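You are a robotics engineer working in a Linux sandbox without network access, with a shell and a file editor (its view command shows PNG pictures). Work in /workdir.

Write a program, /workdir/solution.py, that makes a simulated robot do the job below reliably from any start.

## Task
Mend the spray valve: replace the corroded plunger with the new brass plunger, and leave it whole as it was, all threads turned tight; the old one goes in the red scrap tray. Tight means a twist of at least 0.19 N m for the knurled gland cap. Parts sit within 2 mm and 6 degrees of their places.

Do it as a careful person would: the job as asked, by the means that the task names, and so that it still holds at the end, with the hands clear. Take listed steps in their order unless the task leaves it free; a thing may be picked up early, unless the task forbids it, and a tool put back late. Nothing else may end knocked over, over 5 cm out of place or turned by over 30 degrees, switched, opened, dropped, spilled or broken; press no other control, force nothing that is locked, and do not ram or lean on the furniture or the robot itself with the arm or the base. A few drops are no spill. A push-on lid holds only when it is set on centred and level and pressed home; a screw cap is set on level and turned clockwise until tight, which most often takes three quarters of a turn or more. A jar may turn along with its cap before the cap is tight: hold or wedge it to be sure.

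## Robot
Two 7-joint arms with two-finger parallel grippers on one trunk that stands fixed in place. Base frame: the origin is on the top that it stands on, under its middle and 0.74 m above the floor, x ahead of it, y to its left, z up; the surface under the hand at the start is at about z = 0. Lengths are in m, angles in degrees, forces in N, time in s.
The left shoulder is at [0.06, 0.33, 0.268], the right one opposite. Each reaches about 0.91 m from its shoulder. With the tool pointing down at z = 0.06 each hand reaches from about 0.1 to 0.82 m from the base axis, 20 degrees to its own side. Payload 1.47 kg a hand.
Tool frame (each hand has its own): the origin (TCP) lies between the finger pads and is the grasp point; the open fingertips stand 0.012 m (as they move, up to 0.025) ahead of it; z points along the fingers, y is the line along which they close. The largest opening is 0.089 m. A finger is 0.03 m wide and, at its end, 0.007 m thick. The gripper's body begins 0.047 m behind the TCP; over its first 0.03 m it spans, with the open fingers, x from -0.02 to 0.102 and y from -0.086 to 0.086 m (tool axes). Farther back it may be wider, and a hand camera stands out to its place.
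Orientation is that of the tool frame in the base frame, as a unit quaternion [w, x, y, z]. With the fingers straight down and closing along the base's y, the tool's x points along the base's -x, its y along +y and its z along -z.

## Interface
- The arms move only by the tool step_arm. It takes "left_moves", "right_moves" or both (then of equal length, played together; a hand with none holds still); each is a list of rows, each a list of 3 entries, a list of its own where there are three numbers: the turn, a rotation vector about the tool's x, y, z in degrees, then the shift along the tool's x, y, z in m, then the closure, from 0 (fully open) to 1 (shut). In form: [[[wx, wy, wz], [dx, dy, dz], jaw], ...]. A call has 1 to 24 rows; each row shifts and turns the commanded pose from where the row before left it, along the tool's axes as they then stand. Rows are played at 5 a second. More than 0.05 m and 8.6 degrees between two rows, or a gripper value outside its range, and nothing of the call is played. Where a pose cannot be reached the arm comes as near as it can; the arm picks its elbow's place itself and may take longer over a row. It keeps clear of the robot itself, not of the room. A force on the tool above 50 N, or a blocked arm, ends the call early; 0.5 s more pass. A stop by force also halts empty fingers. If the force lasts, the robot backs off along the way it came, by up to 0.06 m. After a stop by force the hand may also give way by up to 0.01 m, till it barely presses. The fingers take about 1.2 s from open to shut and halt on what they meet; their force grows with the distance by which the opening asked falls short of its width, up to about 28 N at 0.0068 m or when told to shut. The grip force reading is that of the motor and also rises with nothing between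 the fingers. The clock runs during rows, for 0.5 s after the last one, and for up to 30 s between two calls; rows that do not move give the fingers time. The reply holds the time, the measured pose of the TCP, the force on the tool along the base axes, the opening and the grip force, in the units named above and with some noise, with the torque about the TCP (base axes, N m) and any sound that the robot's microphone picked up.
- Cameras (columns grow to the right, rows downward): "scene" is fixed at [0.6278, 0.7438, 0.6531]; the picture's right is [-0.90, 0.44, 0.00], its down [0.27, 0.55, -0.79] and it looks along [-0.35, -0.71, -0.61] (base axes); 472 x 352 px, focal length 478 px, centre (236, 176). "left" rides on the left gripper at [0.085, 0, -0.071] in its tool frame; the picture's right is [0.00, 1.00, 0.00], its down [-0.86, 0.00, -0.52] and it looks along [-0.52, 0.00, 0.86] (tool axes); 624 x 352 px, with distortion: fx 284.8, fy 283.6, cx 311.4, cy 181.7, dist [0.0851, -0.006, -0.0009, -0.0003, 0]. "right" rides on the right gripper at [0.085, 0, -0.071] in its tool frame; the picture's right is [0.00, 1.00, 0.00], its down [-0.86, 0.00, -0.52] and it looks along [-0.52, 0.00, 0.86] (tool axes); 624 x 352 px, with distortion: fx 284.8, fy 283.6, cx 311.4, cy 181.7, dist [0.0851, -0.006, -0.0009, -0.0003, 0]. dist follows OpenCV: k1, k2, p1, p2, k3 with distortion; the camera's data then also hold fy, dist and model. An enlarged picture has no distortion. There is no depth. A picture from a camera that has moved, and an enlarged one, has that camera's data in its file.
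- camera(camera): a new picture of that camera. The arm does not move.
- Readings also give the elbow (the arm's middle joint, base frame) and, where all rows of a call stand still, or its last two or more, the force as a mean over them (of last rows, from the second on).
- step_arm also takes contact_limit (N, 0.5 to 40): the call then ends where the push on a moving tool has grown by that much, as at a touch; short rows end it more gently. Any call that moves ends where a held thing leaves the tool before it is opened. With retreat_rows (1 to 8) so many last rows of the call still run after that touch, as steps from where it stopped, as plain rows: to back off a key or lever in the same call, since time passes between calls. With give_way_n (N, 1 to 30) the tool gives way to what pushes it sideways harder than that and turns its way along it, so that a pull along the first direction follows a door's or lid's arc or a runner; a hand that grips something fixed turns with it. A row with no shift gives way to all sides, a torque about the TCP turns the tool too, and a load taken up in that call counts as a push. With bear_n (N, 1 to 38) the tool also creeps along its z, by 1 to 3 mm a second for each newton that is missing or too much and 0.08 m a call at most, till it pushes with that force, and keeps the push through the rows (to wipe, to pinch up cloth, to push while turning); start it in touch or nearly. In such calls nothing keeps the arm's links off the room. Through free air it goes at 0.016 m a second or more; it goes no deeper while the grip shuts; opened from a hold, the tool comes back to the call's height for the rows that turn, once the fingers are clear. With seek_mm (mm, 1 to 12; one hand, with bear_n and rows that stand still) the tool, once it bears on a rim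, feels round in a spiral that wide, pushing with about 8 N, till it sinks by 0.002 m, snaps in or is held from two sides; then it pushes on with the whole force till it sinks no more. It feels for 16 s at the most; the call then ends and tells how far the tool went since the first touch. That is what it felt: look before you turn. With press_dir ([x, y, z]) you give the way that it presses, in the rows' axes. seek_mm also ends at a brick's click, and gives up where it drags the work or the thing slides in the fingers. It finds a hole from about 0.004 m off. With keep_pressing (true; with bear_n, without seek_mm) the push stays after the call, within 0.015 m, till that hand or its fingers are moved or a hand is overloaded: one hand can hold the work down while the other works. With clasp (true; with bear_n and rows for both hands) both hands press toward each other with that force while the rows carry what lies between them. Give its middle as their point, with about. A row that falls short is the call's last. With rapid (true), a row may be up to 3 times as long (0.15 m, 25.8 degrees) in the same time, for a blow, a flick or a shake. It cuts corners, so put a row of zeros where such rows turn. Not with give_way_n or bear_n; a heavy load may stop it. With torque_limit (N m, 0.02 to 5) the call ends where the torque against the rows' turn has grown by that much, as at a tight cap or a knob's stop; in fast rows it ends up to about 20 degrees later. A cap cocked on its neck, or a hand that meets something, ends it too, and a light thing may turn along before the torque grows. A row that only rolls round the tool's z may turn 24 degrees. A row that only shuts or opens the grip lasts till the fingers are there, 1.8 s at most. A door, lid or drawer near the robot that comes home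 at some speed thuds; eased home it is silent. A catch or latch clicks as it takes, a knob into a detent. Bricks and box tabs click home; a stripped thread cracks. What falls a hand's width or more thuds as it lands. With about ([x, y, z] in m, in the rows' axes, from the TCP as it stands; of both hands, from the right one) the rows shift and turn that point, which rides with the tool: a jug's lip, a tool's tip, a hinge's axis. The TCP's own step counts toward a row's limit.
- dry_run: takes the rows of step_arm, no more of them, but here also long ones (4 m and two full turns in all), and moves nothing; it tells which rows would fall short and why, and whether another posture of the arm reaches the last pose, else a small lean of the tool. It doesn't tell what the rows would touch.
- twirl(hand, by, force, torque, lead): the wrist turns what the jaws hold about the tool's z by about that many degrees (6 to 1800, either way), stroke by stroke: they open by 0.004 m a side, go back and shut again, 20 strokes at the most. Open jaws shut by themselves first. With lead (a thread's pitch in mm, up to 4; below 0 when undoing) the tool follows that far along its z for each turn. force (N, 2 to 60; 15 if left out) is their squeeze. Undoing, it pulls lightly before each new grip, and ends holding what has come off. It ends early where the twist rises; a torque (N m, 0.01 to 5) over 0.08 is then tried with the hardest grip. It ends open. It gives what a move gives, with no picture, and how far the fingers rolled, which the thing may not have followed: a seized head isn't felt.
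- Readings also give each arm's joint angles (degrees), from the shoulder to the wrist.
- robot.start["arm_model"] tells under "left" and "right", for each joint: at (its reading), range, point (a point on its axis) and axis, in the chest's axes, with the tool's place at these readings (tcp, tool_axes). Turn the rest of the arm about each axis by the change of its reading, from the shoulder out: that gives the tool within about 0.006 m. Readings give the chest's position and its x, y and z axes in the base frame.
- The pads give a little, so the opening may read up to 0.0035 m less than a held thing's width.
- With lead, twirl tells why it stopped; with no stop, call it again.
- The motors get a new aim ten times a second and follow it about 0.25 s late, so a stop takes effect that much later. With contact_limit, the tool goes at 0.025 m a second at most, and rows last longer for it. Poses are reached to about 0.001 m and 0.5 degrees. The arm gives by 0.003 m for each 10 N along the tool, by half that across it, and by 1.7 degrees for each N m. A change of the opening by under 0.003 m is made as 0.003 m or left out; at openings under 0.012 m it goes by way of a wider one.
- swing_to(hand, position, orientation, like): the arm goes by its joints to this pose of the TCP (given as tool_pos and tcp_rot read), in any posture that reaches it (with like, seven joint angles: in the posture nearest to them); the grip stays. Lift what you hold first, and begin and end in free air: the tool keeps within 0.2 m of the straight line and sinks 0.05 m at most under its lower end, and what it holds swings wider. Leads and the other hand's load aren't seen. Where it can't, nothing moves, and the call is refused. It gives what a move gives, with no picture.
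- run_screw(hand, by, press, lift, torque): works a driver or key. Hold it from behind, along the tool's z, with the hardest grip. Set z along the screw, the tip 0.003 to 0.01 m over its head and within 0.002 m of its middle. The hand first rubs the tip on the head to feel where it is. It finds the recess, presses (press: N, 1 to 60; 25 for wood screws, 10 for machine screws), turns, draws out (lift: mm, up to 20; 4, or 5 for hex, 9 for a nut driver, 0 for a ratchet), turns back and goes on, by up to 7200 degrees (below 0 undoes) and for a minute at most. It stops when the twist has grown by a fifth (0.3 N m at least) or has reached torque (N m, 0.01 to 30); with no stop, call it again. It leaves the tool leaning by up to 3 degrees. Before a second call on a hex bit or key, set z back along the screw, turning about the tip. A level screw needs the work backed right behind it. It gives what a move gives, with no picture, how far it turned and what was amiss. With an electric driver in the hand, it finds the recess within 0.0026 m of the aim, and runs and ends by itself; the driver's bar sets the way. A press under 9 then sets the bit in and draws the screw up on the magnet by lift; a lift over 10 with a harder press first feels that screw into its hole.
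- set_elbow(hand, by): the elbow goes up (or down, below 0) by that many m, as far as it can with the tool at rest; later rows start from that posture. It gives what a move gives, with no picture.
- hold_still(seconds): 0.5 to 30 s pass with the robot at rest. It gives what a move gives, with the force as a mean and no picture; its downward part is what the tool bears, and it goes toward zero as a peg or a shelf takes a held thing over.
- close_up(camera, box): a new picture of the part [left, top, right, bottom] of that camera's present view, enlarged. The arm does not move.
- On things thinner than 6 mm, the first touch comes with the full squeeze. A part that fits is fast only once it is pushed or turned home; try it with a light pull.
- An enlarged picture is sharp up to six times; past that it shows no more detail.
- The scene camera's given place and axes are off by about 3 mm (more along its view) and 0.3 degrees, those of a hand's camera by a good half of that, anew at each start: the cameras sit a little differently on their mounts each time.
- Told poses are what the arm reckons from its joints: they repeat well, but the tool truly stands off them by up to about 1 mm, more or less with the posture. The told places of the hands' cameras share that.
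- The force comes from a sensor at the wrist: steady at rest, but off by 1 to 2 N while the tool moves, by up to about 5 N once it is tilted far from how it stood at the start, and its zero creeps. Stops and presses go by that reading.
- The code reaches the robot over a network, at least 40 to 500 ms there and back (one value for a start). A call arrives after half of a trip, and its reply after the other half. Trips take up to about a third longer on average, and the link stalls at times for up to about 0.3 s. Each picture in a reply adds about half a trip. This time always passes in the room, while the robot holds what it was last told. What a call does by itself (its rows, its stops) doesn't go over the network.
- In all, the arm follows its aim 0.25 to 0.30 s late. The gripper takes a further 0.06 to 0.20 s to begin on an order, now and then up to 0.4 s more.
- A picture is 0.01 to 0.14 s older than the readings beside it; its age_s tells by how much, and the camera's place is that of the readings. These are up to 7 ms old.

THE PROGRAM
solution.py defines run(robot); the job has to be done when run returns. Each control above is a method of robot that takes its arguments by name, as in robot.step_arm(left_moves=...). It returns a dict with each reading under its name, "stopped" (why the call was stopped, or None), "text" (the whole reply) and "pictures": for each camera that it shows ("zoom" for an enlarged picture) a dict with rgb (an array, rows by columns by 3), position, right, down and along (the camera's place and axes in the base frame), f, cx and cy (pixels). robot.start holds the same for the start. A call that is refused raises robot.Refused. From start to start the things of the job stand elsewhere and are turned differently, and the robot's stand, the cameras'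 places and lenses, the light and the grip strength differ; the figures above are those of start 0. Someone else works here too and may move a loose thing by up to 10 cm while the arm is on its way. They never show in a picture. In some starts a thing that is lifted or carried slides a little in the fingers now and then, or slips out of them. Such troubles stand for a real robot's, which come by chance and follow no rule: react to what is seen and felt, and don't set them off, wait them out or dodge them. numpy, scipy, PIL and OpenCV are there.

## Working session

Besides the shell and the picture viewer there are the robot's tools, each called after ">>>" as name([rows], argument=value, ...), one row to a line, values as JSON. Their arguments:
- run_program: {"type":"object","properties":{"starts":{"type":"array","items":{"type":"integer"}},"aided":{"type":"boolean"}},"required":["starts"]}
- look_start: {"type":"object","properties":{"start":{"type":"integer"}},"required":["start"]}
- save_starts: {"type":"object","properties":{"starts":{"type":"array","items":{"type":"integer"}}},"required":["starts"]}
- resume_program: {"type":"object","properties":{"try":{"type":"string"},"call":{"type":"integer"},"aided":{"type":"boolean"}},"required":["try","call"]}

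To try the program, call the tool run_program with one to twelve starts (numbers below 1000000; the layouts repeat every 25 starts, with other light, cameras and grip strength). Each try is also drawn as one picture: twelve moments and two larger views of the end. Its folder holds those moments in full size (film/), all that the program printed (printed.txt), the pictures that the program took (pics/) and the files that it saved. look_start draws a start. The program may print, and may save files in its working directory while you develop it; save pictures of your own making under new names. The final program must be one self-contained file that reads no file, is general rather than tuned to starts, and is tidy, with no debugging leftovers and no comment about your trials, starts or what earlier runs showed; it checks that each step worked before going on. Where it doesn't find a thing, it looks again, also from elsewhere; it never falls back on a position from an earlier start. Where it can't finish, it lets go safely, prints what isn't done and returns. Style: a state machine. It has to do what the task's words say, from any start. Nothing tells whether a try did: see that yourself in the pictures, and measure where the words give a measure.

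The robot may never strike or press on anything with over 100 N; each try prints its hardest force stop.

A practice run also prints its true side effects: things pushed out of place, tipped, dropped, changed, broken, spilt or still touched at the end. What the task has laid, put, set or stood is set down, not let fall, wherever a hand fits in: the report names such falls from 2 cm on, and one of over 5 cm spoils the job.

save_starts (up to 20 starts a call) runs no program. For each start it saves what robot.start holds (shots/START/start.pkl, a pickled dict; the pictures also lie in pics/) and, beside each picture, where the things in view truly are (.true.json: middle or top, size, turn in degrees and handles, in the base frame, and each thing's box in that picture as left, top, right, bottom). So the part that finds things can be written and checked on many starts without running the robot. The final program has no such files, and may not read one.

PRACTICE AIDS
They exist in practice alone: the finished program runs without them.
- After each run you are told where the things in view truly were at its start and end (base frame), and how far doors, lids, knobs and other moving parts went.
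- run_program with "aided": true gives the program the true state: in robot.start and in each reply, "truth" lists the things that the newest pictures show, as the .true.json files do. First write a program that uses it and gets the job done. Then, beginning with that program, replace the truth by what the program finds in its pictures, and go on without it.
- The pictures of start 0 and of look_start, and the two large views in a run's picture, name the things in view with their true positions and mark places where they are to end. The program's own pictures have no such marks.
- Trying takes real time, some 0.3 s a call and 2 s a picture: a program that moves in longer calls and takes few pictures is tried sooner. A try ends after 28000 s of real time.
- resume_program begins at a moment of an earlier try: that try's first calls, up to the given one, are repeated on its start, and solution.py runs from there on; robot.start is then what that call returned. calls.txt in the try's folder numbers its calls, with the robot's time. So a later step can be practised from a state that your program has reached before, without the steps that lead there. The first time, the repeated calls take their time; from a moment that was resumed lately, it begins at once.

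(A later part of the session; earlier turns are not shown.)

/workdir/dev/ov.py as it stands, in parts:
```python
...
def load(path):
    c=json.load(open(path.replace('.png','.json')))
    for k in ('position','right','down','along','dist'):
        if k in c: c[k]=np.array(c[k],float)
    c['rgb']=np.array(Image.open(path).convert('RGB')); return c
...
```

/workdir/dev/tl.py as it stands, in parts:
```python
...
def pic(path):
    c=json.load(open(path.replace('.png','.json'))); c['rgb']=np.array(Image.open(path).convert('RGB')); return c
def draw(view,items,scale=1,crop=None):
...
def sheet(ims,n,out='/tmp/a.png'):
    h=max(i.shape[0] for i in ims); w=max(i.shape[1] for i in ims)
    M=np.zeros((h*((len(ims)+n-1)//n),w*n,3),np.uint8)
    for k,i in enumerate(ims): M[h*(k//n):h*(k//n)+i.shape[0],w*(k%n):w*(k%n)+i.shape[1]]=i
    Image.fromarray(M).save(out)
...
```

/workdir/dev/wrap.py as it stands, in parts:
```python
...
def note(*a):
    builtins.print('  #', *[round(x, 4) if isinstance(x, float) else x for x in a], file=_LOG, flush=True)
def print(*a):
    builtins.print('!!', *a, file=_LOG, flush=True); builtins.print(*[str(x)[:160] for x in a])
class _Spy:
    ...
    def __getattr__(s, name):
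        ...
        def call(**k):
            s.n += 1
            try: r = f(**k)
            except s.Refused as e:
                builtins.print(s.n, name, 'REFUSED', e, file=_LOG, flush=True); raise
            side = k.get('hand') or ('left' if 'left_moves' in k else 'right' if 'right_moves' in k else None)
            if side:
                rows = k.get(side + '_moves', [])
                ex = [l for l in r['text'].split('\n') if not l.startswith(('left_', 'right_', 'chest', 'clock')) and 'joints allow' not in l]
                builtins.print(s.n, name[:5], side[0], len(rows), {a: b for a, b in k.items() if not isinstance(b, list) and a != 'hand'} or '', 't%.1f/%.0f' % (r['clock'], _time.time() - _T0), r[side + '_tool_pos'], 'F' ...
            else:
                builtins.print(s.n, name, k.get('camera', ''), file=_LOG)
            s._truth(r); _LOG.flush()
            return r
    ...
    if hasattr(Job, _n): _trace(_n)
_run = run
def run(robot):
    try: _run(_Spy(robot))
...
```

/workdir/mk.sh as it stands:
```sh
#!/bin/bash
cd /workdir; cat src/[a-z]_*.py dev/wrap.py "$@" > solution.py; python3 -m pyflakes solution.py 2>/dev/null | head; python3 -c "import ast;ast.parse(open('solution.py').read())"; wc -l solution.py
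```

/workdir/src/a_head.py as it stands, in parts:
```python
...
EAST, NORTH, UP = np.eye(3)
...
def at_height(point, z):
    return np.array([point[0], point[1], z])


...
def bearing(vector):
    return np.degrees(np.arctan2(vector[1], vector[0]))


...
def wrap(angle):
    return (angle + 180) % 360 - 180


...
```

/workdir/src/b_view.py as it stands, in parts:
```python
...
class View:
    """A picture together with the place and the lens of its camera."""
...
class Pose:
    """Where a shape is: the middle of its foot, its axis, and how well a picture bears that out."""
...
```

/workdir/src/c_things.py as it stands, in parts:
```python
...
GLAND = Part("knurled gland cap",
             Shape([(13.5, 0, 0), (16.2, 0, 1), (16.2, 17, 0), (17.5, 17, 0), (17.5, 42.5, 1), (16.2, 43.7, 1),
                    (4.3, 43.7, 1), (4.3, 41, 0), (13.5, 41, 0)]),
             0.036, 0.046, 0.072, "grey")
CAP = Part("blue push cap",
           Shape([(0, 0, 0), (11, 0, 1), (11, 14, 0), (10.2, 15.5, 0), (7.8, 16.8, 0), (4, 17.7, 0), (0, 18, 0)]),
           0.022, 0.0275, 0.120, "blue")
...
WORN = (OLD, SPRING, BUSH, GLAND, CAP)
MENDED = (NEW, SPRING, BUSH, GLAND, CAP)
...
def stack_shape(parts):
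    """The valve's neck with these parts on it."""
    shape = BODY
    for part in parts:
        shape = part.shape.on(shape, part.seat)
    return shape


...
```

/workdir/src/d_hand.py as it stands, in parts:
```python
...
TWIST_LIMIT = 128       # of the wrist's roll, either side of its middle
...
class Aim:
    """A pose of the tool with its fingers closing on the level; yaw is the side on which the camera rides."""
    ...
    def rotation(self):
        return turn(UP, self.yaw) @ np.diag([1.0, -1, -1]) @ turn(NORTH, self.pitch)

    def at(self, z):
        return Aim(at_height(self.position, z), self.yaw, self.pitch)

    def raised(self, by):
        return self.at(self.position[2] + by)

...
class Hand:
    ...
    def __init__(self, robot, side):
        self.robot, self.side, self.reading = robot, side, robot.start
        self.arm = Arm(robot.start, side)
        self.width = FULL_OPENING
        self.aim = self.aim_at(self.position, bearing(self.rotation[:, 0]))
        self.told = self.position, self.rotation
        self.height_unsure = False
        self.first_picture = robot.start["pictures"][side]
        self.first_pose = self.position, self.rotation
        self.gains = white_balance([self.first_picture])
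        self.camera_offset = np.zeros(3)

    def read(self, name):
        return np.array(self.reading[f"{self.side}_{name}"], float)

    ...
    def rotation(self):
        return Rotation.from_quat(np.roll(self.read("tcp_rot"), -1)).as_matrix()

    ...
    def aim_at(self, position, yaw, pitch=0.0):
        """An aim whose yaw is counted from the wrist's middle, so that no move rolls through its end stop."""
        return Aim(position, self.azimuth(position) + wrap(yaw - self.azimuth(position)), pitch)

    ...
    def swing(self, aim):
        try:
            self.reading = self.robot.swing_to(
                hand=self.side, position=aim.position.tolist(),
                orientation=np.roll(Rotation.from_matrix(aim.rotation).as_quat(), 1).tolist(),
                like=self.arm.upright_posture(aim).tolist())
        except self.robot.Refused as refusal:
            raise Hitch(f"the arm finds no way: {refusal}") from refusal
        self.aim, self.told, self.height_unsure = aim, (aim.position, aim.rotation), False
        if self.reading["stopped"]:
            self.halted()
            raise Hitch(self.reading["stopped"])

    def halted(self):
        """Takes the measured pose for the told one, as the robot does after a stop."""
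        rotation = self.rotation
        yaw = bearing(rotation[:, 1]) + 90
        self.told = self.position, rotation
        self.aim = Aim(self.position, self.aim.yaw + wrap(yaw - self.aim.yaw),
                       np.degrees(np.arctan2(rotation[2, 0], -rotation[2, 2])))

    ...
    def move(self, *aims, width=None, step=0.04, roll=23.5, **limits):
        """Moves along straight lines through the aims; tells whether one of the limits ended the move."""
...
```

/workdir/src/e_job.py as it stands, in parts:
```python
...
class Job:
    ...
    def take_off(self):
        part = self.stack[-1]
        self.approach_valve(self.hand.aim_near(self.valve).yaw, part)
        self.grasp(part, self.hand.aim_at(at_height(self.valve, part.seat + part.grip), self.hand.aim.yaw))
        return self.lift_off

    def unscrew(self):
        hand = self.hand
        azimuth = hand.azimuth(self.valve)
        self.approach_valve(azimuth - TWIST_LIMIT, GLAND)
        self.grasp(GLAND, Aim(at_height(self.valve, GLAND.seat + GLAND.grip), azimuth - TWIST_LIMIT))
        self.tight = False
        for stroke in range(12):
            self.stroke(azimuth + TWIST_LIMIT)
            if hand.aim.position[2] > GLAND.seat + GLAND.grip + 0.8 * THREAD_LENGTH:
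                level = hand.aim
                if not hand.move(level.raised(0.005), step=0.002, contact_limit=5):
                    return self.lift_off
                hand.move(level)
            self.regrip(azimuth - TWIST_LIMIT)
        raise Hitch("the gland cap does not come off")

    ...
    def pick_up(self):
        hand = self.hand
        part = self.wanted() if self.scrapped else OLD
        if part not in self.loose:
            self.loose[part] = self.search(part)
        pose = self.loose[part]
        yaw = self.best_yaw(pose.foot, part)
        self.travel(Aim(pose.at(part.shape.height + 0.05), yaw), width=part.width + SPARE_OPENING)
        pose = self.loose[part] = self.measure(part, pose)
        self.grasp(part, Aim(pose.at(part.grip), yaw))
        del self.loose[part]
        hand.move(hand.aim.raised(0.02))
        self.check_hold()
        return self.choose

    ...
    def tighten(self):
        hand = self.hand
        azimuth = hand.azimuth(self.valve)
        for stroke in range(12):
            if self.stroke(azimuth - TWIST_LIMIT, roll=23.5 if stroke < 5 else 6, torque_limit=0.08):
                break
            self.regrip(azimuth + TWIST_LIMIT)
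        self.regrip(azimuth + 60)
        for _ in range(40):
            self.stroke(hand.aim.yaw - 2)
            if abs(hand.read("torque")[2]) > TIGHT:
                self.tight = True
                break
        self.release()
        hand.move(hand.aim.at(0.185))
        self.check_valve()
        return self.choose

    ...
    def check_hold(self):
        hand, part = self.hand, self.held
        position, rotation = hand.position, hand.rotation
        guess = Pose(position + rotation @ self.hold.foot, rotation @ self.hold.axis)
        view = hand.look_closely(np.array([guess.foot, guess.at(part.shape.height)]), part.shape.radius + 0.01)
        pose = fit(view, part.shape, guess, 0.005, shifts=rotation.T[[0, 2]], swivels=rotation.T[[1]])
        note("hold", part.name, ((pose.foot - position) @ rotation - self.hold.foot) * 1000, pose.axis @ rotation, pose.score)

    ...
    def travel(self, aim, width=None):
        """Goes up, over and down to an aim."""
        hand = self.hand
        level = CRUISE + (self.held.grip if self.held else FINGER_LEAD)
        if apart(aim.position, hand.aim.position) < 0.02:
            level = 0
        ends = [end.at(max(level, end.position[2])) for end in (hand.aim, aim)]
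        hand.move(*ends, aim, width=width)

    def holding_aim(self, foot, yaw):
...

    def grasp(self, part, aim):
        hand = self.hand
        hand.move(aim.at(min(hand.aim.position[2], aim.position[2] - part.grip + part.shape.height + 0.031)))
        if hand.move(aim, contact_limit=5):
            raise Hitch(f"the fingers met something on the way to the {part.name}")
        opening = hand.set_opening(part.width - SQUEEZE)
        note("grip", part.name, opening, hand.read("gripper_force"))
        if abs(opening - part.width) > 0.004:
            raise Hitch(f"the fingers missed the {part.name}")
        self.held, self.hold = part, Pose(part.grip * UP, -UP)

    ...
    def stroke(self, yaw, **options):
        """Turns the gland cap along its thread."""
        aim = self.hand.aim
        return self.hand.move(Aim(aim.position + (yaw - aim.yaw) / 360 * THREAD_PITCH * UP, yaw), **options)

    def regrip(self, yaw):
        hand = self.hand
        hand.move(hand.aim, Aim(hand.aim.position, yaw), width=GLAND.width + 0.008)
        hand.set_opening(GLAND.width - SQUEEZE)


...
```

```bash
cd /workdir && python3 - <<'E'
s=open('src/d_hand.py').read()
s=s.replace('''        self.height_unsure = False
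        self.first_picture''','''        self.height_unsure, self.adrift = False, True
        self.first_picture''')
s=s.replace('''        self.aim, self.told, self.height_unsure = aim, (aim.position, aim.rotation), False
''','''        self.aim, self.told = aim, (aim.position, aim.rotation)
        self.height_unsure = self.adrift = False
''')
s=s.replace('''        self.told = self.position, rotation
        self.aim = Aim(''','''        self.told, self.adrift = (self.position, rotation), True
        self.aim = Aim(''')
open('src/d_hand.py','w').write(s)
s=open('src/e_job.py').read()
s=s.replace('''        hand.move(*ends, aim, width=width)
''','''        if hand.adrift:
            hand.move(ends[0])
            hand.swing(ends[0])
        hand.move(*ends, aim, width=width)
''')
s=s.replace("self.grasp(part, self.hand.aim_at(at_height(self.valve, part.seat + part.grip), self.hand.aim.yaw))","self.grasp(part, Pose(at_height(self.valve, part.seat)))")
s=s.replace("self.grasp(GLAND, Aim(at_height(self.valve, GLAND.seat + GLAND.grip), azimuth - TWIST_LIMIT))","self.grasp(GLAND, Pose(at_height(self.valve, GLAND.seat)))")
s=s.replace("self.grasp(part, Aim(pose.at(part.grip), yaw))","self.grasp(part, pose)")
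s=s.replace('''    def grasp(self, part, aim):
        hand = self.hand
''','''    def grasp(self, part, pose):
        hand = self.hand
        aim = Aim(pose.at(part.grip), hand.aim.yaw)
''')
s=s.replace("self.held, self.hold = part, Pose(part.grip * UP, -UP)","self.held, self.hold = part, Pose((pose.foot - hand.position) @ hand.rotation * [1, 0, 1], -UP)")
s=s.replace('''        pose = fit(view, part.shape, guess, 0.005, shifts=rotation.T[[0, 2]], swivels=rotation.T[[1]])
        note("hold", part.name, ((pose.foot - position) @ rotation - self.hold.foot) * 1000, pose.axis @ rotation, pose.score)''','''        pose = fit(view, part.shape, guess, (0.008, 0.001), shifts=rotation.T[[0, 1]])
        note("hold", part.name, ((pose.foot - position) @ rotation - self.hold.foot) * 1000, self.hold.foot * 1000, pose.score)''')
s=s.replace('''                if not hand.move(level.raised(0.005), step=0.002, contact_limit=5):
''','''                if not hand.move(level.raised(0.005), step=0.002, contact_limit=5):
                    self.hold = Pose(GLAND.grip * UP, -UP)
''')
s=s.replace('''            if self.stroke(azimuth - TWIST_LIMIT, roll=23.5 if stroke < 5 else 6, torque_limit=0.08):
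                break
            self.regrip(azimuth + TWIST_LIMIT)
        self.regrip(azimuth + 60)
        for _ in range(40):
            self.stroke(hand.aim.yaw - 2)
''','''            if self.stroke(azimuth - TWIST_LIMIT, roll=23.5 if stroke < 5 else 12, torque_limit=0.1):
                break
            self.regrip(azimuth + TWIST_LIMIT)
        if hand.aim.yaw - azimuth < 40 - TWIST_LIMIT:
            self.regrip(azimuth - 40)
        for _ in range(20):
            self.stroke(hand.aim.yaw - 4)
''')
open('src/e_job.py','w').write(s)
s=open('dev/wrap.py').read()
s=s.replace("            s.n += 1\n","            s.n += 1\n            if name in ('camera', 'close_up'): _PICS[0] += 1\n")
s=s.replace("_run = run\n",'''_PICS = [-1]; _REC = []
_view_init = View.__init__
def _vi(self, picture, gains=1.0, offset=np.zeros(3)):
    _view_init(self, picture, gains, offset); self.dev = (_PICS[0], gains, offset)
View.__init__ = _vi
_fit = fit
def fit(view, shape, guess, *a, **k):
    import sys, pickle
    p = _fit(view, shape, guess, *a, **k)
    fr = sys._getframe(1); job = fr.f_locals.get('self'); part = fr.f_locals.get('part')
    if isinstance(job, Job):
        _REC.append(dict(fn=fr.f_code.co_name, pic=view.dev[0], gains=view.dev[1], offset=view.dev[2], part=part and part.name, stack=[q.name for q in job.stack], held=job.held and job.held.name, guess=(guess.foot, guess.axis), found=(p.foot, p.axis, p.score), tool=(job.hand.position, job.hand.rotation), valve=job.valve, truth=dict(job.robot.last)))
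        pickle.dump(_REC, open('fits.pkl', 'wb'))
    return p
_run = run
''')
open('dev/wrap.py','w').write(s)
E
./mk.sh
```

```text
1004 solution.py
```

>>> run_program(starts=[4,14,21,12,15,2], aided=true)

```text
start 4: the program ran to its end; ended at 330 s after 220 calls; force stops 0; side effects: none; picture: runs/014_start4/film.png
truly, at the start (base frame, m): clamped spray head middle [0.404, -0.135, 0.041], turned -99.0 degrees; new brass plunger middle [0.416, 0.086, 0.035], turned -101.0 degrees; blue push cap middle [0.412, -0.085, 0.129], turned -99.0 degrees; knurled gland cap middle [0.412, -0.085, 0.094], turned -99.0 degrees; valve scrap top [0.34, -0.35, 0.004], turned -90.0 degrees; red scrap tray middle [0.34, -0.35, 0.007], turned -90.0 degrees; insulating tape middle [0.62, -0.52, 0.01], turned -90.0 degrees; yellow parts tray middle [0.36, 0.138, 0.007], turned -101.0 degrees; spray valve leaflet middle [0.605, -0.079, 0.133], turned -90.0 degrees
truly, at the end (base frame, m): clamped spray head middle [0.404, -0.135, 0.041], turned -99.0 degrees; new brass plunger middle [0.412, -0.085, 0.101], turned -101.0 degrees; blue push cap middle [0.412, -0.085, 0.129], turned -86.0 degrees; knurled gland cap middle [0.412, -0.085, 0.094], turned -9.0 degrees; corroded plunger middle [0.349, -0.35, 0.035], turned -139.0 degrees; valve scrap top [0.34, -0.35, 0.004], turned -90.0 degrees; spray valve leaflet middle [0.605, -0.079, 0.133], turned -90.0 degrees; yellow parts tray middle [0.36, 0.138, 0.007], turned -101.0 degrees; red scrap tray middle [0.34, -0.35, 0.007], turned -90.0 degrees

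start 14: the program ran to its end; ended at 396 s after 218 calls; force stops 0; side effects: none; picture: runs/014_start14/film.png
truly, at the start (base frame, m): clamped spray head middle [0.184, 0.11, 0.041], turned -117.0 degrees; new brass plunger middle [0.4, 0.195, 0.035], turned -136.0 degrees; blue push cap middle [0.207, 0.155, 0.129], turned -117.0 degrees; knurled gland cap middle [0.207, 0.155, 0.094], turned -117.0 degrees; valve scrap top [0.099, -0.099, 0.004], turned -135.0 degrees; spray valve leaflet middle [0.502, 0.009, 0.133], turned -142.0 degrees; yellow parts tray middle [0.384, 0.269, 0.007], turned -136.0 degrees
truly, at the end (base frame, m): clamped spray head middle [0.184, 0.111, 0.041], turned -117.0 degrees; blue push cap middle [0.207, 0.155, 0.129], turned -22.0 degrees; knurled gland cap middle [0.207, 0.155, 0.094], turned 37.0 degrees; corroded plunger middle [0.108, -0.104, 0.035], turned -173.0 degrees; valve scrap top [0.099, -0.099, 0.004], turned -135.0 degrees; yellow parts tray middle [0.384, 0.269, 0.007], turned -136.0 degrees; spray valve leaflet middle [0.502, 0.009, 0.133], turned -142.0 degrees; red scrap tray middle [0.099, -0.099, 0.007], turned -135.0 degrees

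start 21: the program ran to its end; ended at 438 s after 219 calls; force stops 0; side effects: none; picture: runs/014_start21/film.png
truly, at the start (base frame, m): clamped spray head middle [0.191, 0.116, 0.041], turned -92.0 degrees; new brass plunger middle [0.311, 0.342, 0.035], turned -94.0 degrees; blue push cap middle [0.193, 0.166, 0.129], turned -92.0 degrees; knurled gland cap middle [0.193, 0.166, 0.094], turned -92.0 degrees; valve scrap top [0.24, -0.1, 0.004], turned -90.0 degrees; spray valve leaflet middle [0.496, 0.076, 0.133], turned -89.0 degrees; red scrap tray middle [0.24, -0.1, 0.007], turned -90.0 degrees; insulating tape middle [0.52, -0.27, 0.01], turned -90.0 degrees
truly, at the end (base frame, m): clamped spray head middle [0.191, 0.116, 0.041], turned -92.0 degrees; blue push cap middle [0.193, 0.166, 0.129], turned -75.0 degrees; knurled gland cap middle [0.193, 0.166, 0.094], turned 25.0 degrees; corroded plunger middle [0.251, -0.1, 0.035], turned -107.0 degrees; valve scrap top [0.24, -0.1, 0.004], turned -90.0 degrees; yellow parts tray middle [0.249, 0.387, 0.007], turned -94.0 degrees; spray valve leaflet middle [0.496, 0.076, 0.133], turned -89.0 degrees; red scrap tray middle [0.24, -0.1, 0.007], turned -90.0 degrees

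start 12: the program ran to its end; ended at 209 s after 129 calls; force stops 0; side effects: valve plunger is still touched; picture: runs/014_start12/film.png
truly, at the start (base frame, m): clamped spray head middle [0.276, -0.185, 0.041], turned -60.0 degrees; new brass plunger middle [0.426, 0.087, 0.035], turned -74.0 degrees; blue push cap middle [0.251, -0.141, 0.129], turned -60.0 degrees; knurled gland cap middle [0.251, -0.141, 0.094], turned -60.0 degrees; valve scrap top [0.34, -0.4, 0.004], turned -90.0 degrees; red scrap tray middle [0.34, -0.4, 0.007], turned -90.0 degrees; insulating tape middle [0.62, -0.57, 0.01], turned -90.0 degrees; yellow parts tray middle [0.353, 0.107, 0.007], turned -74.0 degrees
truly, at the end (base frame, m): clamped spray head middle [0.276, -0.185, 0.041], turned -60.0 degrees; new brass plunger middle [0.251, -0.142, 0.101], turned -72.0 degrees; return spring middle [0.335, 0.096, 0.015], turned -131.0 degrees; gland bush middle [0.361, 0.161, 0.009], turned -44.0 degrees; blue push cap middle [0.27, 0.136, 0.013], turned -27.0 degrees; knurled gland cap middle [0.321, 0.035, 0.026], turned 28.0 degrees; corroded plunger middle [0.35, -0.401, 0.035], turned -59.0 degrees; valve scrap top [0.34, -0.4, 0.004], turned -90.0 degrees; yellow parts tray middle [0.353, 0.107, 0.007], turned -74.0 degrees; red scrap tray middle [0.34, -0.4, 0.007], turned -90.0 degrees; spray valve leaflet middle [0.609, -0.15, 0.133], turned -90.0 degrees
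put_on: the new brass plunger does not go home

start 15: the program ran to its end; ended at 210 s after 128 calls; force stops 0; side effects: valve plunger is still touched; picture: runs/014_start15/film.png
truly, at the start (base frame, m): clamped spray head middle [0.24, 0.182, 0.041], turned -125.0 degrees; new brass plunger middle [0.342, 0.433, 0.035], turned -85.0 degrees; blue push cap middle [0.268, 0.223, 0.129], turned -125.0 degrees; knurled gland cap middle [0.268, 0.223, 0.094], turned -125.0 degrees; valve scrap top [0.29, -0.05, 0.004], turned -90.0 degrees; red scrap tray middle [0.29, -0.05, 0.007], turned -90.0 degrees; spray valve leaflet middle [0.535, 0.182, 0.133], turned -85.0 degrees; yellow parts tray middle [0.274, 0.468, 0.007], turned -85.0 degrees
truly, at the end (base frame, m): clamped spray head middle [0.24, 0.182, 0.041], turned -125.0 degrees; new brass plunger middle [0.27, 0.223, 0.112], turned -86.0 degrees; return spring middle [0.245, 0.475, 0.015], turned -92.0 degrees; gland bush middle [0.293, 0.509, 0.009], turned -120.0 degrees; blue push cap middle [0.201, 0.512, 0.013], turned -25.0 degrees; knurled gland cap middle [0.249, 0.415, 0.026], turned -77.0 degrees; corroded plunger middle [0.302, -0.05, 0.035], turned -155.0 degrees; valve scrap top [0.29, -0.05, 0.004], turned -90.0 degrees; spray valve leaflet middle [0.535, 0.182, 0.133], turned -85.0 degrees; yellow parts tray middle [0.274, 0.468, 0.007], turned -86.0 degrees; red scrap tray middle [0.29, -0.05, 0.007], turned -90.0 degrees
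put_on: the new brass plunger does not go home

start 2: the program ran to its end; ended at 369 s after 218 calls; force stops 0; side effects: none; picture: runs/014_start2/film.png
truly, at the start (base frame, m): clamped spray head middle [0.278, 0.154, 0.041], turned -170.0 degrees; new brass plunger middle [0.479, 0.282, 0.035], turned -167.0 degrees; blue push cap middle [0.327, 0.162, 0.129], turned -170.0 degrees; knurled gland cap middle [0.327, 0.162, 0.094], turned -170.0 degrees; valve scrap top [0.17, -0.028, 0.004], turned -135.0 degrees; spray valve leaflet middle [0.548, -0.012, 0.133], turned -134.0 degrees; yellow parts tray middle [0.503, 0.355, 0.007], turned -167.0 degrees; red scrap tray middle [0.17, -0.028, 0.007], turned -135.0 degrees
truly, at the end (base frame, m): clamped spray head middle [0.278, 0.154, 0.041], turned -170.0 degrees; blue push cap middle [0.328, 0.163, 0.129], turned -121.0 degrees; knurled gland cap middle [0.327, 0.163, 0.094], turned -69.0 degrees; corroded plunger middle [0.177, -0.033, 0.035], turned 151.0 degrees; valve scrap top [0.17, -0.028, 0.004], turned -135.0 degrees; spray valve leaflet middle [0.548, -0.012, 0.133], turned -134.0 degrees; red scrap tray middle [0.17, -0.028, 0.007], turned -135.0 degrees; yellow parts tray middle [0.503, 0.355, 0.007], turned -167.0 degrees
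```

```bash
cd /workdir && for s in 4 14 21 12 15 2; do echo "--- $s"; grep -E "^  # (sight|search)" runs/014_start$s/log.txt | cut -c1-140;  grep -E "^  # (hold)" runs/014_start$s/log.txt | sed -E 's/  # hold //; s/(blue push|knurled|return|gland b|corroded|new brass) ?//' | python3 -c "
import sys,re
print(' | '.join('%s %.1f %.1f (%.2f)'%(l.split(' [')[0][:5],*[float(x) for x in re.findall(r'-?\d+\.\d*',l)][:2],float(l.split()[-1])) for l in sys.stdin))"; grep -E "^  # (seated)" runs/014_start$s/log.txt | sed 's/.*\[/[/' | tr -s ' ' | tr '\n' ' '; echo; done; for s in 12 15; do sed -n '/^== pick_up  0/,$p' runs/014_start$s/log.txt | cut -c1-170; done
```

```text
--- 4
  # sight [ 0.4121 -0.0854  0.0004 -0.0016  0.0019] [-0.0507  0.1971  0.1465  0.2088 -0.0676 -0.066  -0.1581 -0.1296 -0.0794]
  # search [0.04, 0.04, 0.05, 0.53, 0.53]
cap -0.3 0.4 (0.63) | gland -1.0 0.5 (0.40) | ush 0.9 -0.0 (0.37) | sprin -0.4 0.8 (0.57) | plung -1.0 0.4 (0.43) | plung -0.6 0.7 (0.51) | plung -0.4 0.6 (0.52) | sprin -0.1 0.1 (0.54) | sprin 0.3 0.3 (0.59) | ush 0.2 0.6 (0.44) | ush 0.7 0.7 (0.32) | gland -0.3 0.5 (0.45) | gland 0.0 0.5 (0.36) | cap -0.3 -0.5 (0.69) | cap -0.2 -0.7 (0.67)
[ 0.0286 0.0928 -0.1985] [-0.1154 -0.0133 0.0985] [ 0.5087 -0.2969 -0.098 ] [-0.3617 -0.0299 -0.5992] [0.6587 0.6159 0.2983] 
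--- 14
  # sight [ 0.2078  0.1557 -0.0006  0.0002  0.0013] [ 0.0526 -0.0541 -0.1932  0.0186  0.0791  0.227  -0.0712 -0.025  -0.0338]
  # search [0.07, 0.07, 0.09, 0.54, 0.54]
cap 0.4 0.3 (0.60) | gland 2.4 1.3 (0.39) | ush 0.0 0.7 (0.29) | sprin 0.0 0.8 (0.50) | plung -0.2 0.4 (0.35) | plung -0.5 -0.6 (0.52) | plung -0.6 0.0 (0.50) | sprin 0.2 -1.0 (0.53) | sprin 1.2 -0.5 (0.49) | ush 0.5 -0.2 (0.38) | ush 0.3 -0.4 (0.32) | gland -0.6 -0.2 (0.44) | gland -0.5 0.7 (0.40) | cap 0.4 -0.8 (0.64) | cap 0.1 -0.9 (0.60)
[ 0.0275 0.0956 -0.1939] [-0.3772 -0.0318 -0.3016] [-0.2215 -0.3218 0.2 ] [-0.5545 0.6133 -0.4007] [ 0.3776 -0.4887 -0.1006] 
--- 21
  # sight [ 0.1918  0.1643  0.0005 -0.0007 -0.0003] [-0.0542 -0.0387  0.2236  0.0661 -0.0264 -0.0288 -0.0119  0.0651 -0.1955]
  # search [0.05, 0.06, 0.08, 0.55, 0.55]
cap -0.3 0.1 (0.66) | gland -1.6 -0.0 (0.37) | ush 0.2 -0.1 (0.28) | sprin -0.6 -0.4 (0.51) | plung 0.6 -0.2 (0.36) | plung 0.0 -0.1 (0.49) | plung 0.0 0.2 (0.52) | sprin -0.3 -0.6 (0.51) | sprin 0.4 -0.1 (0.50) | ush 0.5 -0.7 (0.44) | ush 0.3 -0.4 (0.31) | gland 0.8 0.1 (0.48) | gland 0.2 -0.3 (0.36) | cap 0.7 0.9 (0.61) | cap 0.8 0.7 (0.62)
[ 0.6354 -0.0864 -0.0995] [ 1.0016 0.1898 -0.1001] [ 1.4178 0.1132 -0.0009] [ 0.7796 0.5981 -0.1989] [ 0.5518 -0.4808 0.202 ] 
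--- 12
  # sight [ 0.2504 -0.1413  0.0023 -0.0014 -0.0018] [-0.0574 -0.1364  0.0167 -0.0906  0.1307  0.0012  0.148   0.0057 -0.0178]
  # search [0.06, 0.09, 0.15, 0.53, 0.53]
cap -0.2 -0.3 (0.55) | gland 1.3 -0.3 (0.35) | ush 1.0 -0.3 (0.33) | sprin 1.1 -0.2 (0.49) | plung -0.2 -0.7 (0.30) | plung 0.4 -0.6 (0.49) | plung 1.5 -0.5 (0.44)
[ 0.3662 -0.3186 2.4023] 
--- 15
  # sight [ 0.2695  0.2231  0.0011 -0.0007 -0.0018] [-0.0263 -0.0124 -0.3241  0.0259 -0.0166  0.319   0.0003  0.0291  0.0051]
  # search [0.05, 0.06, 0.08, 0.5, 0.5]
cap -0.5 -1.5 (0.67) | gland 0.5 0.9 (0.48) | ush -0.1 1.3 (0.42) | sprin 0.7 1.0 (0.51) | plung 0.3 1.5 (0.37) | plung -0.1 1.0 (0.45) | plung 0.2 0.7 (0.46)
[ 0.3927 0.2512 10.4001] 
--- 2
  # sight [ 0.3278  0.1626 -0.0003 -0.0002  0.0024] [ 0.028  -0.1411 -0.1172  0.1117  0.1067 -0.022  -0.1397  0.0344  0.1392]
  # search [0.06, 0.06, 0.06, 0.42, 0.42]
cap 0.4 -0.7 (0.62) | gland 0.9 0.4 (0.38) | ush 1.0 0.4 (0.27) | sprin 2.4 0.8 (0.47) | plung 1.8 0.6 (0.33) | plung -0.2 0.3 (0.44) | plung -0.2 0.4 (0.45) | sprin -0.0 0.8 (0.53) | sprin 1.2 0.5 (0.48) | ush 0.4 1.1 (0.38) | ush -0.1 1.4 (0.26) | gland 0.1 0.5 (0.47) | gland 0.5 0.6 (0.38) | cap -0.2 -0.8 (0.60) | cap -0.1 -1.1 (0.59)
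[-0.4366 0.242 -0.0998] [-0.0598 0.4941 -0.0013] [-0.1881 0.2639 -0.3018] [-0.6071 0.2911 -0.1997] [ 0.3891 -0.6089 -0.0982] 
== pick_up  0
117 step_ r 17  t194.0/369 [0.4264, 0.0873, 0.1166] F [0.3, 0.2, -0.6] T 0.01 op 0.0212 0.2 J [88, 31, -45, 104, 26, 56, -66]  
118 close_up right
  # measure new brass plunger [ 0.5 -0.4  0. ] 0.6763
119 step_ r 1  t195.4/373 [0.4263, 0.0861, 0.0975] F [0.4, 0.4, -0.2] T 0.0 op 0.0212 0.1 J [86, 32, -44, 105, 27, 53, -67]  
120 step_ r 1 {'contact_limit': 5} t197.7/375 [0.4265, 0.0866, 0.0583] F [0.2, 0.3, -0.2] T 0.01 op 0.0212 0.0 J [85, 37, -41, 106, 31, 49, -70]  
121 step_ r 1  t199.2/377 [0.4265, 0.0865, 0.0581] F [0.4, 0.3, -0.3] T 0.01 op 0.0076 27.4 J [85, 37, -41, 106, 31, 49, -70]  
  # grip new brass plunger 0.0076 27.4
122 step_ r 1  t200.1/379 [0.4258, 0.0859, 0.0781] F [0.4, 0.2, -0.6] T 0.01 op 0.0076 27.7 J [86, 34, -42, 106, 29, 51, -68]  
      T new brass plunger [0.425, 0.086, 0.055] 0 -74.0
123 close_up right
      T new brass plunger [0.426, 0.087, 0.055] 0 -74.0
  # hold new brass plunger [ 0.4 -0.6 -0. ] [ 0.9114 -0.     54.0977] 0.4871
== put_on new brass plunger 0
124 step_ r 13  t203.8/386 [0.2507, -0.1429, 0.2038] F [0.3, 0.5, -0.7] T 0.0 op 0.0076 27.7 J [85, -50, -35, 154, -27, 72, -28]  
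      T new brass plunger [0.251, -0.142, 0.178] 0 -72.0
125 close_up right
  # valve 0 [-0.8  0.4  0. ] 0.4861
126 close_up right
      T new brass plunger [0.251, -0.142, 0.179] 0 -72.0
  # hold new brass plunger [ 1.5 -0.5  0. ] [ 0.9114 -0.     54.0977] 0.4439
127 step_ r 2  t205.7/392 [0.251, -0.1432, 0.1421] F [0.4, 0.4, -0.3] T 0.0 op 0.0076 27.5 J [85, -45, -41, 161, -32, 60, -27]  
      T new brass plunger [0.251, -0.142, 0.117] 0 -72.0
128 step_ r 4 {'contact_limit': 4} t207.2/394 [0.2509, -0.1425, 0.1273] F [0.5, 0.4, -0.6] T 0.01 op 0.0076 27.5 J [85, -43, -42, 163, -33, 56, -27]  
      T new brass plunger [0.25, -0.142, 0.102] 0 -72.0
129 step_ r 5 {'contact_limit': 3} t208.4/396 [0.2509, -0.1425, 0.1265] F [0.3, 0.2, 0.2] T 0.02 op 0.0076 28.1 J [84, -42, -42, 163, -33, 56, -27] STOP stopped in row 3 
      T new brass plunger [0.251, -0.142, 0.101] 0 -72.0
  # seated new brass plunger [ 0.3662 -0.3186  2.4023]
!! put_on: the new brass plunger does not go home
== pick_up  0
116 step_ l 17  t195.3/378 [0.3431, 0.4328, 0.1165] F [0.3, 0.1, 0.3] T 0.01 op 0.0212 0.0 J [28, -34, -50, 158, -34, 51, 75]  
117 close_up left
  # measure new brass plunger [0.1 0.8 0. ] 0.7286
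118 step_ l 1  t196.9/382 [0.3441, 0.4334, 0.0976] F [0.1, 0.3, 0.2] T 0.0 op 0.0212 0.0 J [30, -31, -54, 159, -35, 46, 75]  
119 step_ l 1 {'contact_limit': 5} t199.3/384 [0.3436, 0.4333, 0.058] F [-0.1, 0.0, 0.1] T 0.0 op 0.0212 0.0 J [35, -21, -61, 161, -34, 35, 73]  
120 step_ l 1  t200.8/387 [0.3434, 0.4332, 0.0579] F [-0.2, 0.2, 0.2] T 0.0 op 0.0075 27.8 J [35, -21, -61, 161, -34, 35, 73]  
      T new brass plunger [0.343, 0.433, 0.035] 0 -86.0
  # grip new brass plunger 0.0075 27.8
121 step_ l 1  t201.9/389 [0.3435, 0.4328, 0.0779] F [-0.5, -0.1, -0.2] T 0.0 op 0.0075 27.9 J [31, -26, -57, 160, -35, 41, 74]  
      T new brass plunger [0.343, 0.432, 0.055] 0 -86.0
122 close_up left
  # hold new brass plunger [-0.1  1.  -0. ] [-0.3695 -0.     53.8999] 0.4474
== put_on new brass plunger 0
123 step_ l 11  t205.4/394 [0.27, 0.2236, 0.2041] F [-0.1, 0.3, -0.3] T 0.0 op 0.0075 27.9 J [41, -50, -12, 160, -10, 70, 105]  
      T new brass plunger [0.27, 0.223, 0.181] 0 -86.0
124 close_up left
  # valve 0 [0.4 0.3 0. ] 0.5275
125 close_up left
  # hold new brass plunger [ 0.2  0.7 -0. ] [-0.3695 -0.     53.8999] 0.4573
126 step_ l 2  t207.6/401 [0.2701, 0.2232, 0.1422] F [-0.2, 0.2, 0.0] T 0.01 op 0.0075 28.2 J [39, -46, -13, 168, -11, 57, 105]  
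      T new brass plunger [0.27, 0.223, 0.119] 0 -86.0
127 step_ l 4 {'contact_limit': 4} t209.1/404 [0.27, 0.2237, 0.1342] F [-0.6, 0.2, 0.1] T 0.01 op 0.0075 27.9 J [39, -44, -13, 169, -11, 56, 104] STOP stopped in row 4 (l
      T new brass plunger [0.27, 0.223, 0.112] 0 -86.0
128 step_ l 10 {'contact_limit': 3} t210.3/406 [0.27, 0.2237, 0.1343] F [-0.3, 0.2, 0.4] T 0.0 op 0.0075 27.3 J [39, -44, -13, 169, -11, 56, 104] STOP stopped in row 2 (l
  # seated new brass plunger [ 0.3927  0.2512 10.4001]
!! put_on: the new brass plunger does not go home
```

```bash
cd /workdir && cat >> dev/tl.py <<'E'
def records(run):
    d=glob.glob(f'/workdir/runs/{run}')[0]
    files=[f for f in sorted(glob.glob(d+'/pics/*.png'),key=lambda f:int(f.split('/')[-1].split('_')[0])) if '/000_' not in f]
    R=pickle.load(open(d+'/fits.pkl','rb'))
    for r in R: r['file']=files[r['pic']]
    return R
CAM=np.array([[0,1,0],[-0.8552,0,-0.5183],[-0.5183,0,0.8552]])
def tool_of(p,mount=np.array([0.085,0,-0.0705])):
    v=View(p); Rt=v.axes.T@CAM; return v.eye-Rt@mount,Rt
E
cat > dev/t5.py <<'E'
exec(open('/workdir/dev/tl.py').read()); exec(open('/workdir/src/c_things.py').read())
M=[]
for s in (4,14,21,12,15,2):
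    R=records(f'014_start{s}'); print('start',s)
    o=[]
    for r in R:
        p=pic(r['file']); v=View(p); tp,tR=r['tool']
        M.append((v.eye-tp)@tR)
        if r['fn']=='check_hold':
            t,Rt=tool_of(p); o.append('%.1f/%.1f'%(((r['found'][0]-t)@Rt)[0]*1000,((r['found'][0]-t)@Rt)[1]*1000))
    print(' hold x/y',' '.join(o))
    o=[]
    for r in R:
        if r['fn']=='check_valve':
            p=pic(r['file']); t,Rt=tool_of(p); d=(r['found'][0]-r['valve'])*1000
            o.append('%d:%d(%.1f,%.1f)'%(len(r['stack']),bearing(Rt[:,0]),d[0],d[1]))
    print(' valve',' '.join(o))
M=np.array(M)*1000; print(M.mean(0),M.std(0))
E
python3 dev/t5.py
```

```text
start 4
 hold x/y -0.1/-0.0 -0.9/-0.1 0.7/-0.1 -0.5/-0.1 -1.1/-0.1 0.2/0.0 0.3/-0.2 0.7/0.0 1.0/-0.0 1.2/-0.2 1.4/-0.1 0.1/-0.1 0.4/-0.1 -0.5/-0.1 0.1/-0.1
 valve 5:150(-0.3,0.3) 4:150(-0.3,0.3) 4:-93(-0.1,-0.1) 3:162(-0.3,0.3) 3:158(-0.2,0.3) 2:159(-0.5,0.6) 2:162(-0.2,0.5) 1:162(-0.5,0.4) 1:162(-0.6,0.3) 0:162(-0.3,0.4) 0:127(0.0,0.8) 1:127(0.0,1.0) 1:162(-0.5,0.4) 2:162(0.1,0.3) 2:162(-0.3,0.6) 3:162(0.0,0.2) 3:162(-0.2,0.4) 4:5(0.4,0.2) 4:-13(0.2,0.0) 5:-13(0.4,0.0)
start 14
 hold x/y 0.8/0.2 1.7/0.3 -1.4/0.3 -1.8/0.0 -1.8/0.4 -1.3/-0.0 -0.7/0.3 -0.4/0.1 -0.1/0.1 -0.4/0.2 -0.6/0.1 -1.2/0.0 -1.2/0.1 -0.6/0.1 -0.9/0.1
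 valve 5:-138(-0.2,-0.3) 4:-138(-0.4,-0.2) 4:-177(-0.4,0.0) 3:78(0.2,0.7) 3:73(0.2,0.5) 2:73(0.3,0.6) 2:71(0.4,0.5) 1:71(0.5,0.4) 1:40(0.7,0.2) 0:40(0.3,0.2) 0:-11(0.5,-0.1) 1:-11(0.5,0.0) 1:1(0.6,0.3) 2:1(0.6,0.1) 2:2(0.7,0.4) 3:2(0.3,0.3) 3:78(-0.3,0.9) 4:-82(0.0,-0.6) 4:-44(0.3,-0.3) 5:-44(0.4,-0.5)
start 21
 hold x/y -1.3/-0.0 -0.7/-0.1 1.3/-0.1 0.3/0.2 1.6/-0.1 0.9/-0.1 0.8/-0.0 0.5/0.1 1.2/0.0 0.9/0.0 0.6/-0.2 0.9/-0.0 0.9/0.2 -1.1/-0.0 -1.0/0.0
 valve 5:-111(0.2,-0.4) 4:-111(0.0,-0.2) 4:-179(-0.5,-0.2) 3:76(0.1,0.3) 3:76(0.1,0.2) 2:76(0.3,0.3) 2:72(0.1,0.4) 1:72(-0.1,0.4) 1:76(-0.2,0.3) 0:76(-0.1,0.1) 0:61(0.2,0.2) 1:61(0.5,0.0) 1:76(0.3,0.1) 2:76(0.4,0.5) 2:72(0.3,0.1) 3:72(0.6,0.6) 3:76(0.5,0.1) 4:-81(0.4,-0.4) 4:-93(0.3,-0.3) 5:-93(0.4,-0.4)
start 12
 hold x/y -0.7/0.1 0.3/-0.1 0.2/0.2 0.3/0.2 0.7/-0.1 0.9/-0.1 2.0/-0.1
 valve 5:160(-0.4,0.4) 4:160(-0.3,0.1) 4:-83(0.1,-0.2) 3:172(-0.8,0.2) 3:172(-0.8,0.2) 2:172(-0.9,0.2) 2:172(-0.4,0.3) 1:172(-0.9,-0.1) 1:96(-0.3,0.4) 0:96(-0.6,0.4) 0:97(-0.8,0.4)
start 15
 hold x/y -0.6/-0.0 0.7/-0.1 -0.5/-0.1 0.1/-0.0 0.4/-0.2 -0.7/-0.3 -0.8/-0.4
 valve 5:-96(0.0,-0.2) 4:-96(0.0,0.0) 4:-155(-0.6,-0.4) 3:101(0.0,0.2) 3:73(0.3,0.3) 2:73(0.2,0.2) 2:76(0.2,0.5) 1:76(0.4,0.3) 1:101(0.3,0.2) 0:101(0.2,0.4) 0:68(0.4,0.3)
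start 2
 hold x/y 1.1/-0.3 0.9/-0.0 0.3/-0.2 0.8/-0.2 0.1/-0.0 -1.2/-0.3 -1.3/-0.3 -0.4/-0.2 0.8/-0.2 -0.1/-0.2 -0.5/-0.1 -0.8/-0.3 -1.0/-0.4 0.5/-0.2 0.7/-0.1
 valve 5:-125(-0.2,0.1) 4:-125(-0.5,-0.3) 4:-159(-0.5,-0.1) 3:95(-0.1,0.4) 3:95(-0.3,0.4) 2:95(0.0,0.5) 2:95(-0.1,0.5) 1:95(-0.2,0.5) 1:95(-0.2,0.6) 0:95(0.0,0.3) 0:52(0.2,0.2) 1:52(0.2,0.2) 1:96(-0.4,0.3) 2:96(0.2,0.8) 2:95(0.3,0.6) 3:95(-0.1,0.6) 3:95(0.2,0.6) 4:-66(0.4,-0.4) 4:-75(0.4,-0.2) 5:-75(0.2,-0.1)
[ 85.102   -0.0172 -70.1329] [0.7385 0.7198 0.3663]
```

```bash
cd /workdir && cat > dev/t6.py <<'E'
exec(open('/workdir/dev/tl.py').read()); exec(open('/workdir/src/c_things.py').read())
parts={p.name:p for p in WORN+MENDED}
R=records('014_start15'); ims=[]
for r in R[-2:]+[R[5]]+[R[-8]]:
    p=pic(r['file']); v=View(p,r['gains'],r['offset']); t,Rt=tool_of(p)
    sh=stack_shape([parts[n] for n in r['stack']]) if r['fn']=='check_valve' else parts[r['part']].shape if r['part'] else CAP.shape
    print(r['fn'],'tool',t,'z',Rt[:,2],'read',r['tool'][0],r['tool'][1][:,2],'found',r['found'][0])
    ims.append(draw(v,[(sh,Pose(*r['found']))],2,(460,700)))
sheet(ims,4)
for r in R:
    p=pic(r['file']); t,Rt=tool_of(p)
    if r['fn']=='sight_valve': print(t,Rt[:,2],r['found'][0],r['found'][2])
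E
python3 dev/t6.py; grep -E "^[0-9] |^1[0-9] " runs/014_start15/log.txt | cut -c1-140
```

```text
check_valve tool [0.2713 0.2236 0.2035] z [-0.0015  0.0009 -1.    ] read [0.27   0.2236 0.2041] [-0.0016 -0.0011 -1.    ] found [0.2699 0.2234 0.    ]
check_hold tool [0.2712 0.2236 0.2034] z [-0.0014  0.0011 -1.0001] read [0.27   0.2236 0.2041] [-0.0016 -0.0011 -1.    ] found [0.2705 0.2231 0.1502]
sight_valve tool [0.2712 0.2189 0.1842] z [ 0.0022 -0.0028 -1.0001] read [0.2702 0.2192 0.1847] [ 0.0032 -0.0032 -1.    ] found [0.2714 0.2232 0.1188]
check_valve tool [0.2705 0.2231 0.184 ] z [ 0.0008  0.0025 -1.    ] read [0.2693 0.2233 0.1848] [ 0.001   0.0044 -1.    ] found [0.2698 0.2233 0.    ]
[0.2708 0.219  0.1847] [ 0.0019  0.0021 -1.0001] [0.2684 0.2221 0.12  ] 0.6672267961810628
[0.2708 0.219  0.1847] [ 0.0019  0.0021 -1.0001] [0.2684 0.2216 0.1191] 0.6757030476078911
[0.271  0.2187 0.184 ] [ 0.0031 -0.004  -1.    ] [0.2694 0.2243 0.12  ] 0.7064143665967478
[0.271  0.2187 0.184 ] [ 0.0031 -0.004  -1.    ] [0.2685 0.2248 0.1185] 0.7300031060141484
[0.2712 0.2189 0.1842] [ 0.0022 -0.0028 -1.0001] [0.2708 0.2227 0.12  ] 0.6885118653619124
[0.2712 0.2189 0.1842] [ 0.0022 -0.0028 -1.0001] [0.2714 0.2232 0.1188] 0.705499965070778
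1 swing r 0  t5.0/10 [0.212, -0.1065, 0.6103] F [0.1, 0.0, -0.1] T 0.0 op 0.0888 0.1 J [49, -11, 5, 58, 1, 133, -126]  
2 swing l 0  t7.3/12 [0.2702, 0.2235, 0.2695] F [-0.1, -0.2, 0.0] T 0.02 op 0.0888 0.1 J [28, -50, -1, 150, -1, 80, 129]  
3 camera left
4 step_ l 3  t9.7/18 [0.2698, 0.2192, 0.1852] F [-0.1, 0.0, 0.1] T 0.0 op 0.0501 0.1 J [32, -48, -4, 162, -3, 66, 118]  
5 close_up left
6 step_ l 5  t12.0/22 [0.2699, 0.219, 0.1849] F [0.3, 0.3, -0.2] T 0.01 op 0.0501 0.1 J [59, -54, -28, 162, -24, 71, 22]  
7 close_up left
8 step_ l 5  t14.3/28 [0.2702, 0.2192, 0.1847] F [-0.1, 0.3, 0.2] T 0.01 op 0.0501 0.0 J [85, -71, -46, 159, -43, 86, -73]  
9 close_up left
10 step_ l 9  t18.1/34 [0.2766, 0.4645, 0.1998] F [0.0, 0.3, -0.2] T 0.01 op 0.0888 0.1 J [46, -87, -51, 152, -53, 104, -72]  
11 camera left
12 step_ l 9  t24.3/44 [0.2687, 0.2231, 0.1852] F [0.0, 0.2, 0.2] T 0.0 op 0.0352 0.0 J [74, -63, -40, 160, -35, 79, -35]  
13 close_up left
14 step_ l 1  t25.9/49 [0.2695, 0.2231, 0.1695] F [0.0, 0.1, 0.0] T 0.01 op 0.0352 0.1 J [73, -62, -42, 162, -37, 76, -35]  
15 step_ l 1 {'contact_limit': 5} t27.5/51 [0.2692, 0.2231, 0.1476] F [-0.1, 0.0, 0.0] T 0.01 op 0.0352 0.0 J [72, -60, -44, 165, -40, 72, -
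16 step_ l 1  t29.4/54 [0.2692, 0.2231, 0.1477] F [0.0, -0.1, 0.5] T 0.01 op 0.022 17.0 J [72, -60, -44, 165, -40, 72, -35]  
17 step_ l 1 {'contact_limit': 15} t30.5/57 [0.269, 0.2229, 0.1554] F [-0.1, 0.0, 0.1] T 0.0 op 0.022 16.8 J [72, -61, -43, 164, -38, 73, -3
18 step_ l 1  t31.4/59 [0.2689, 0.2235, 0.1775] F [-0.1, 0.1, -0.3] T 0.01 op 0.022 17.0 J [73, -63, -40, 161, -36, 77, -35]  
19 close_up left
```

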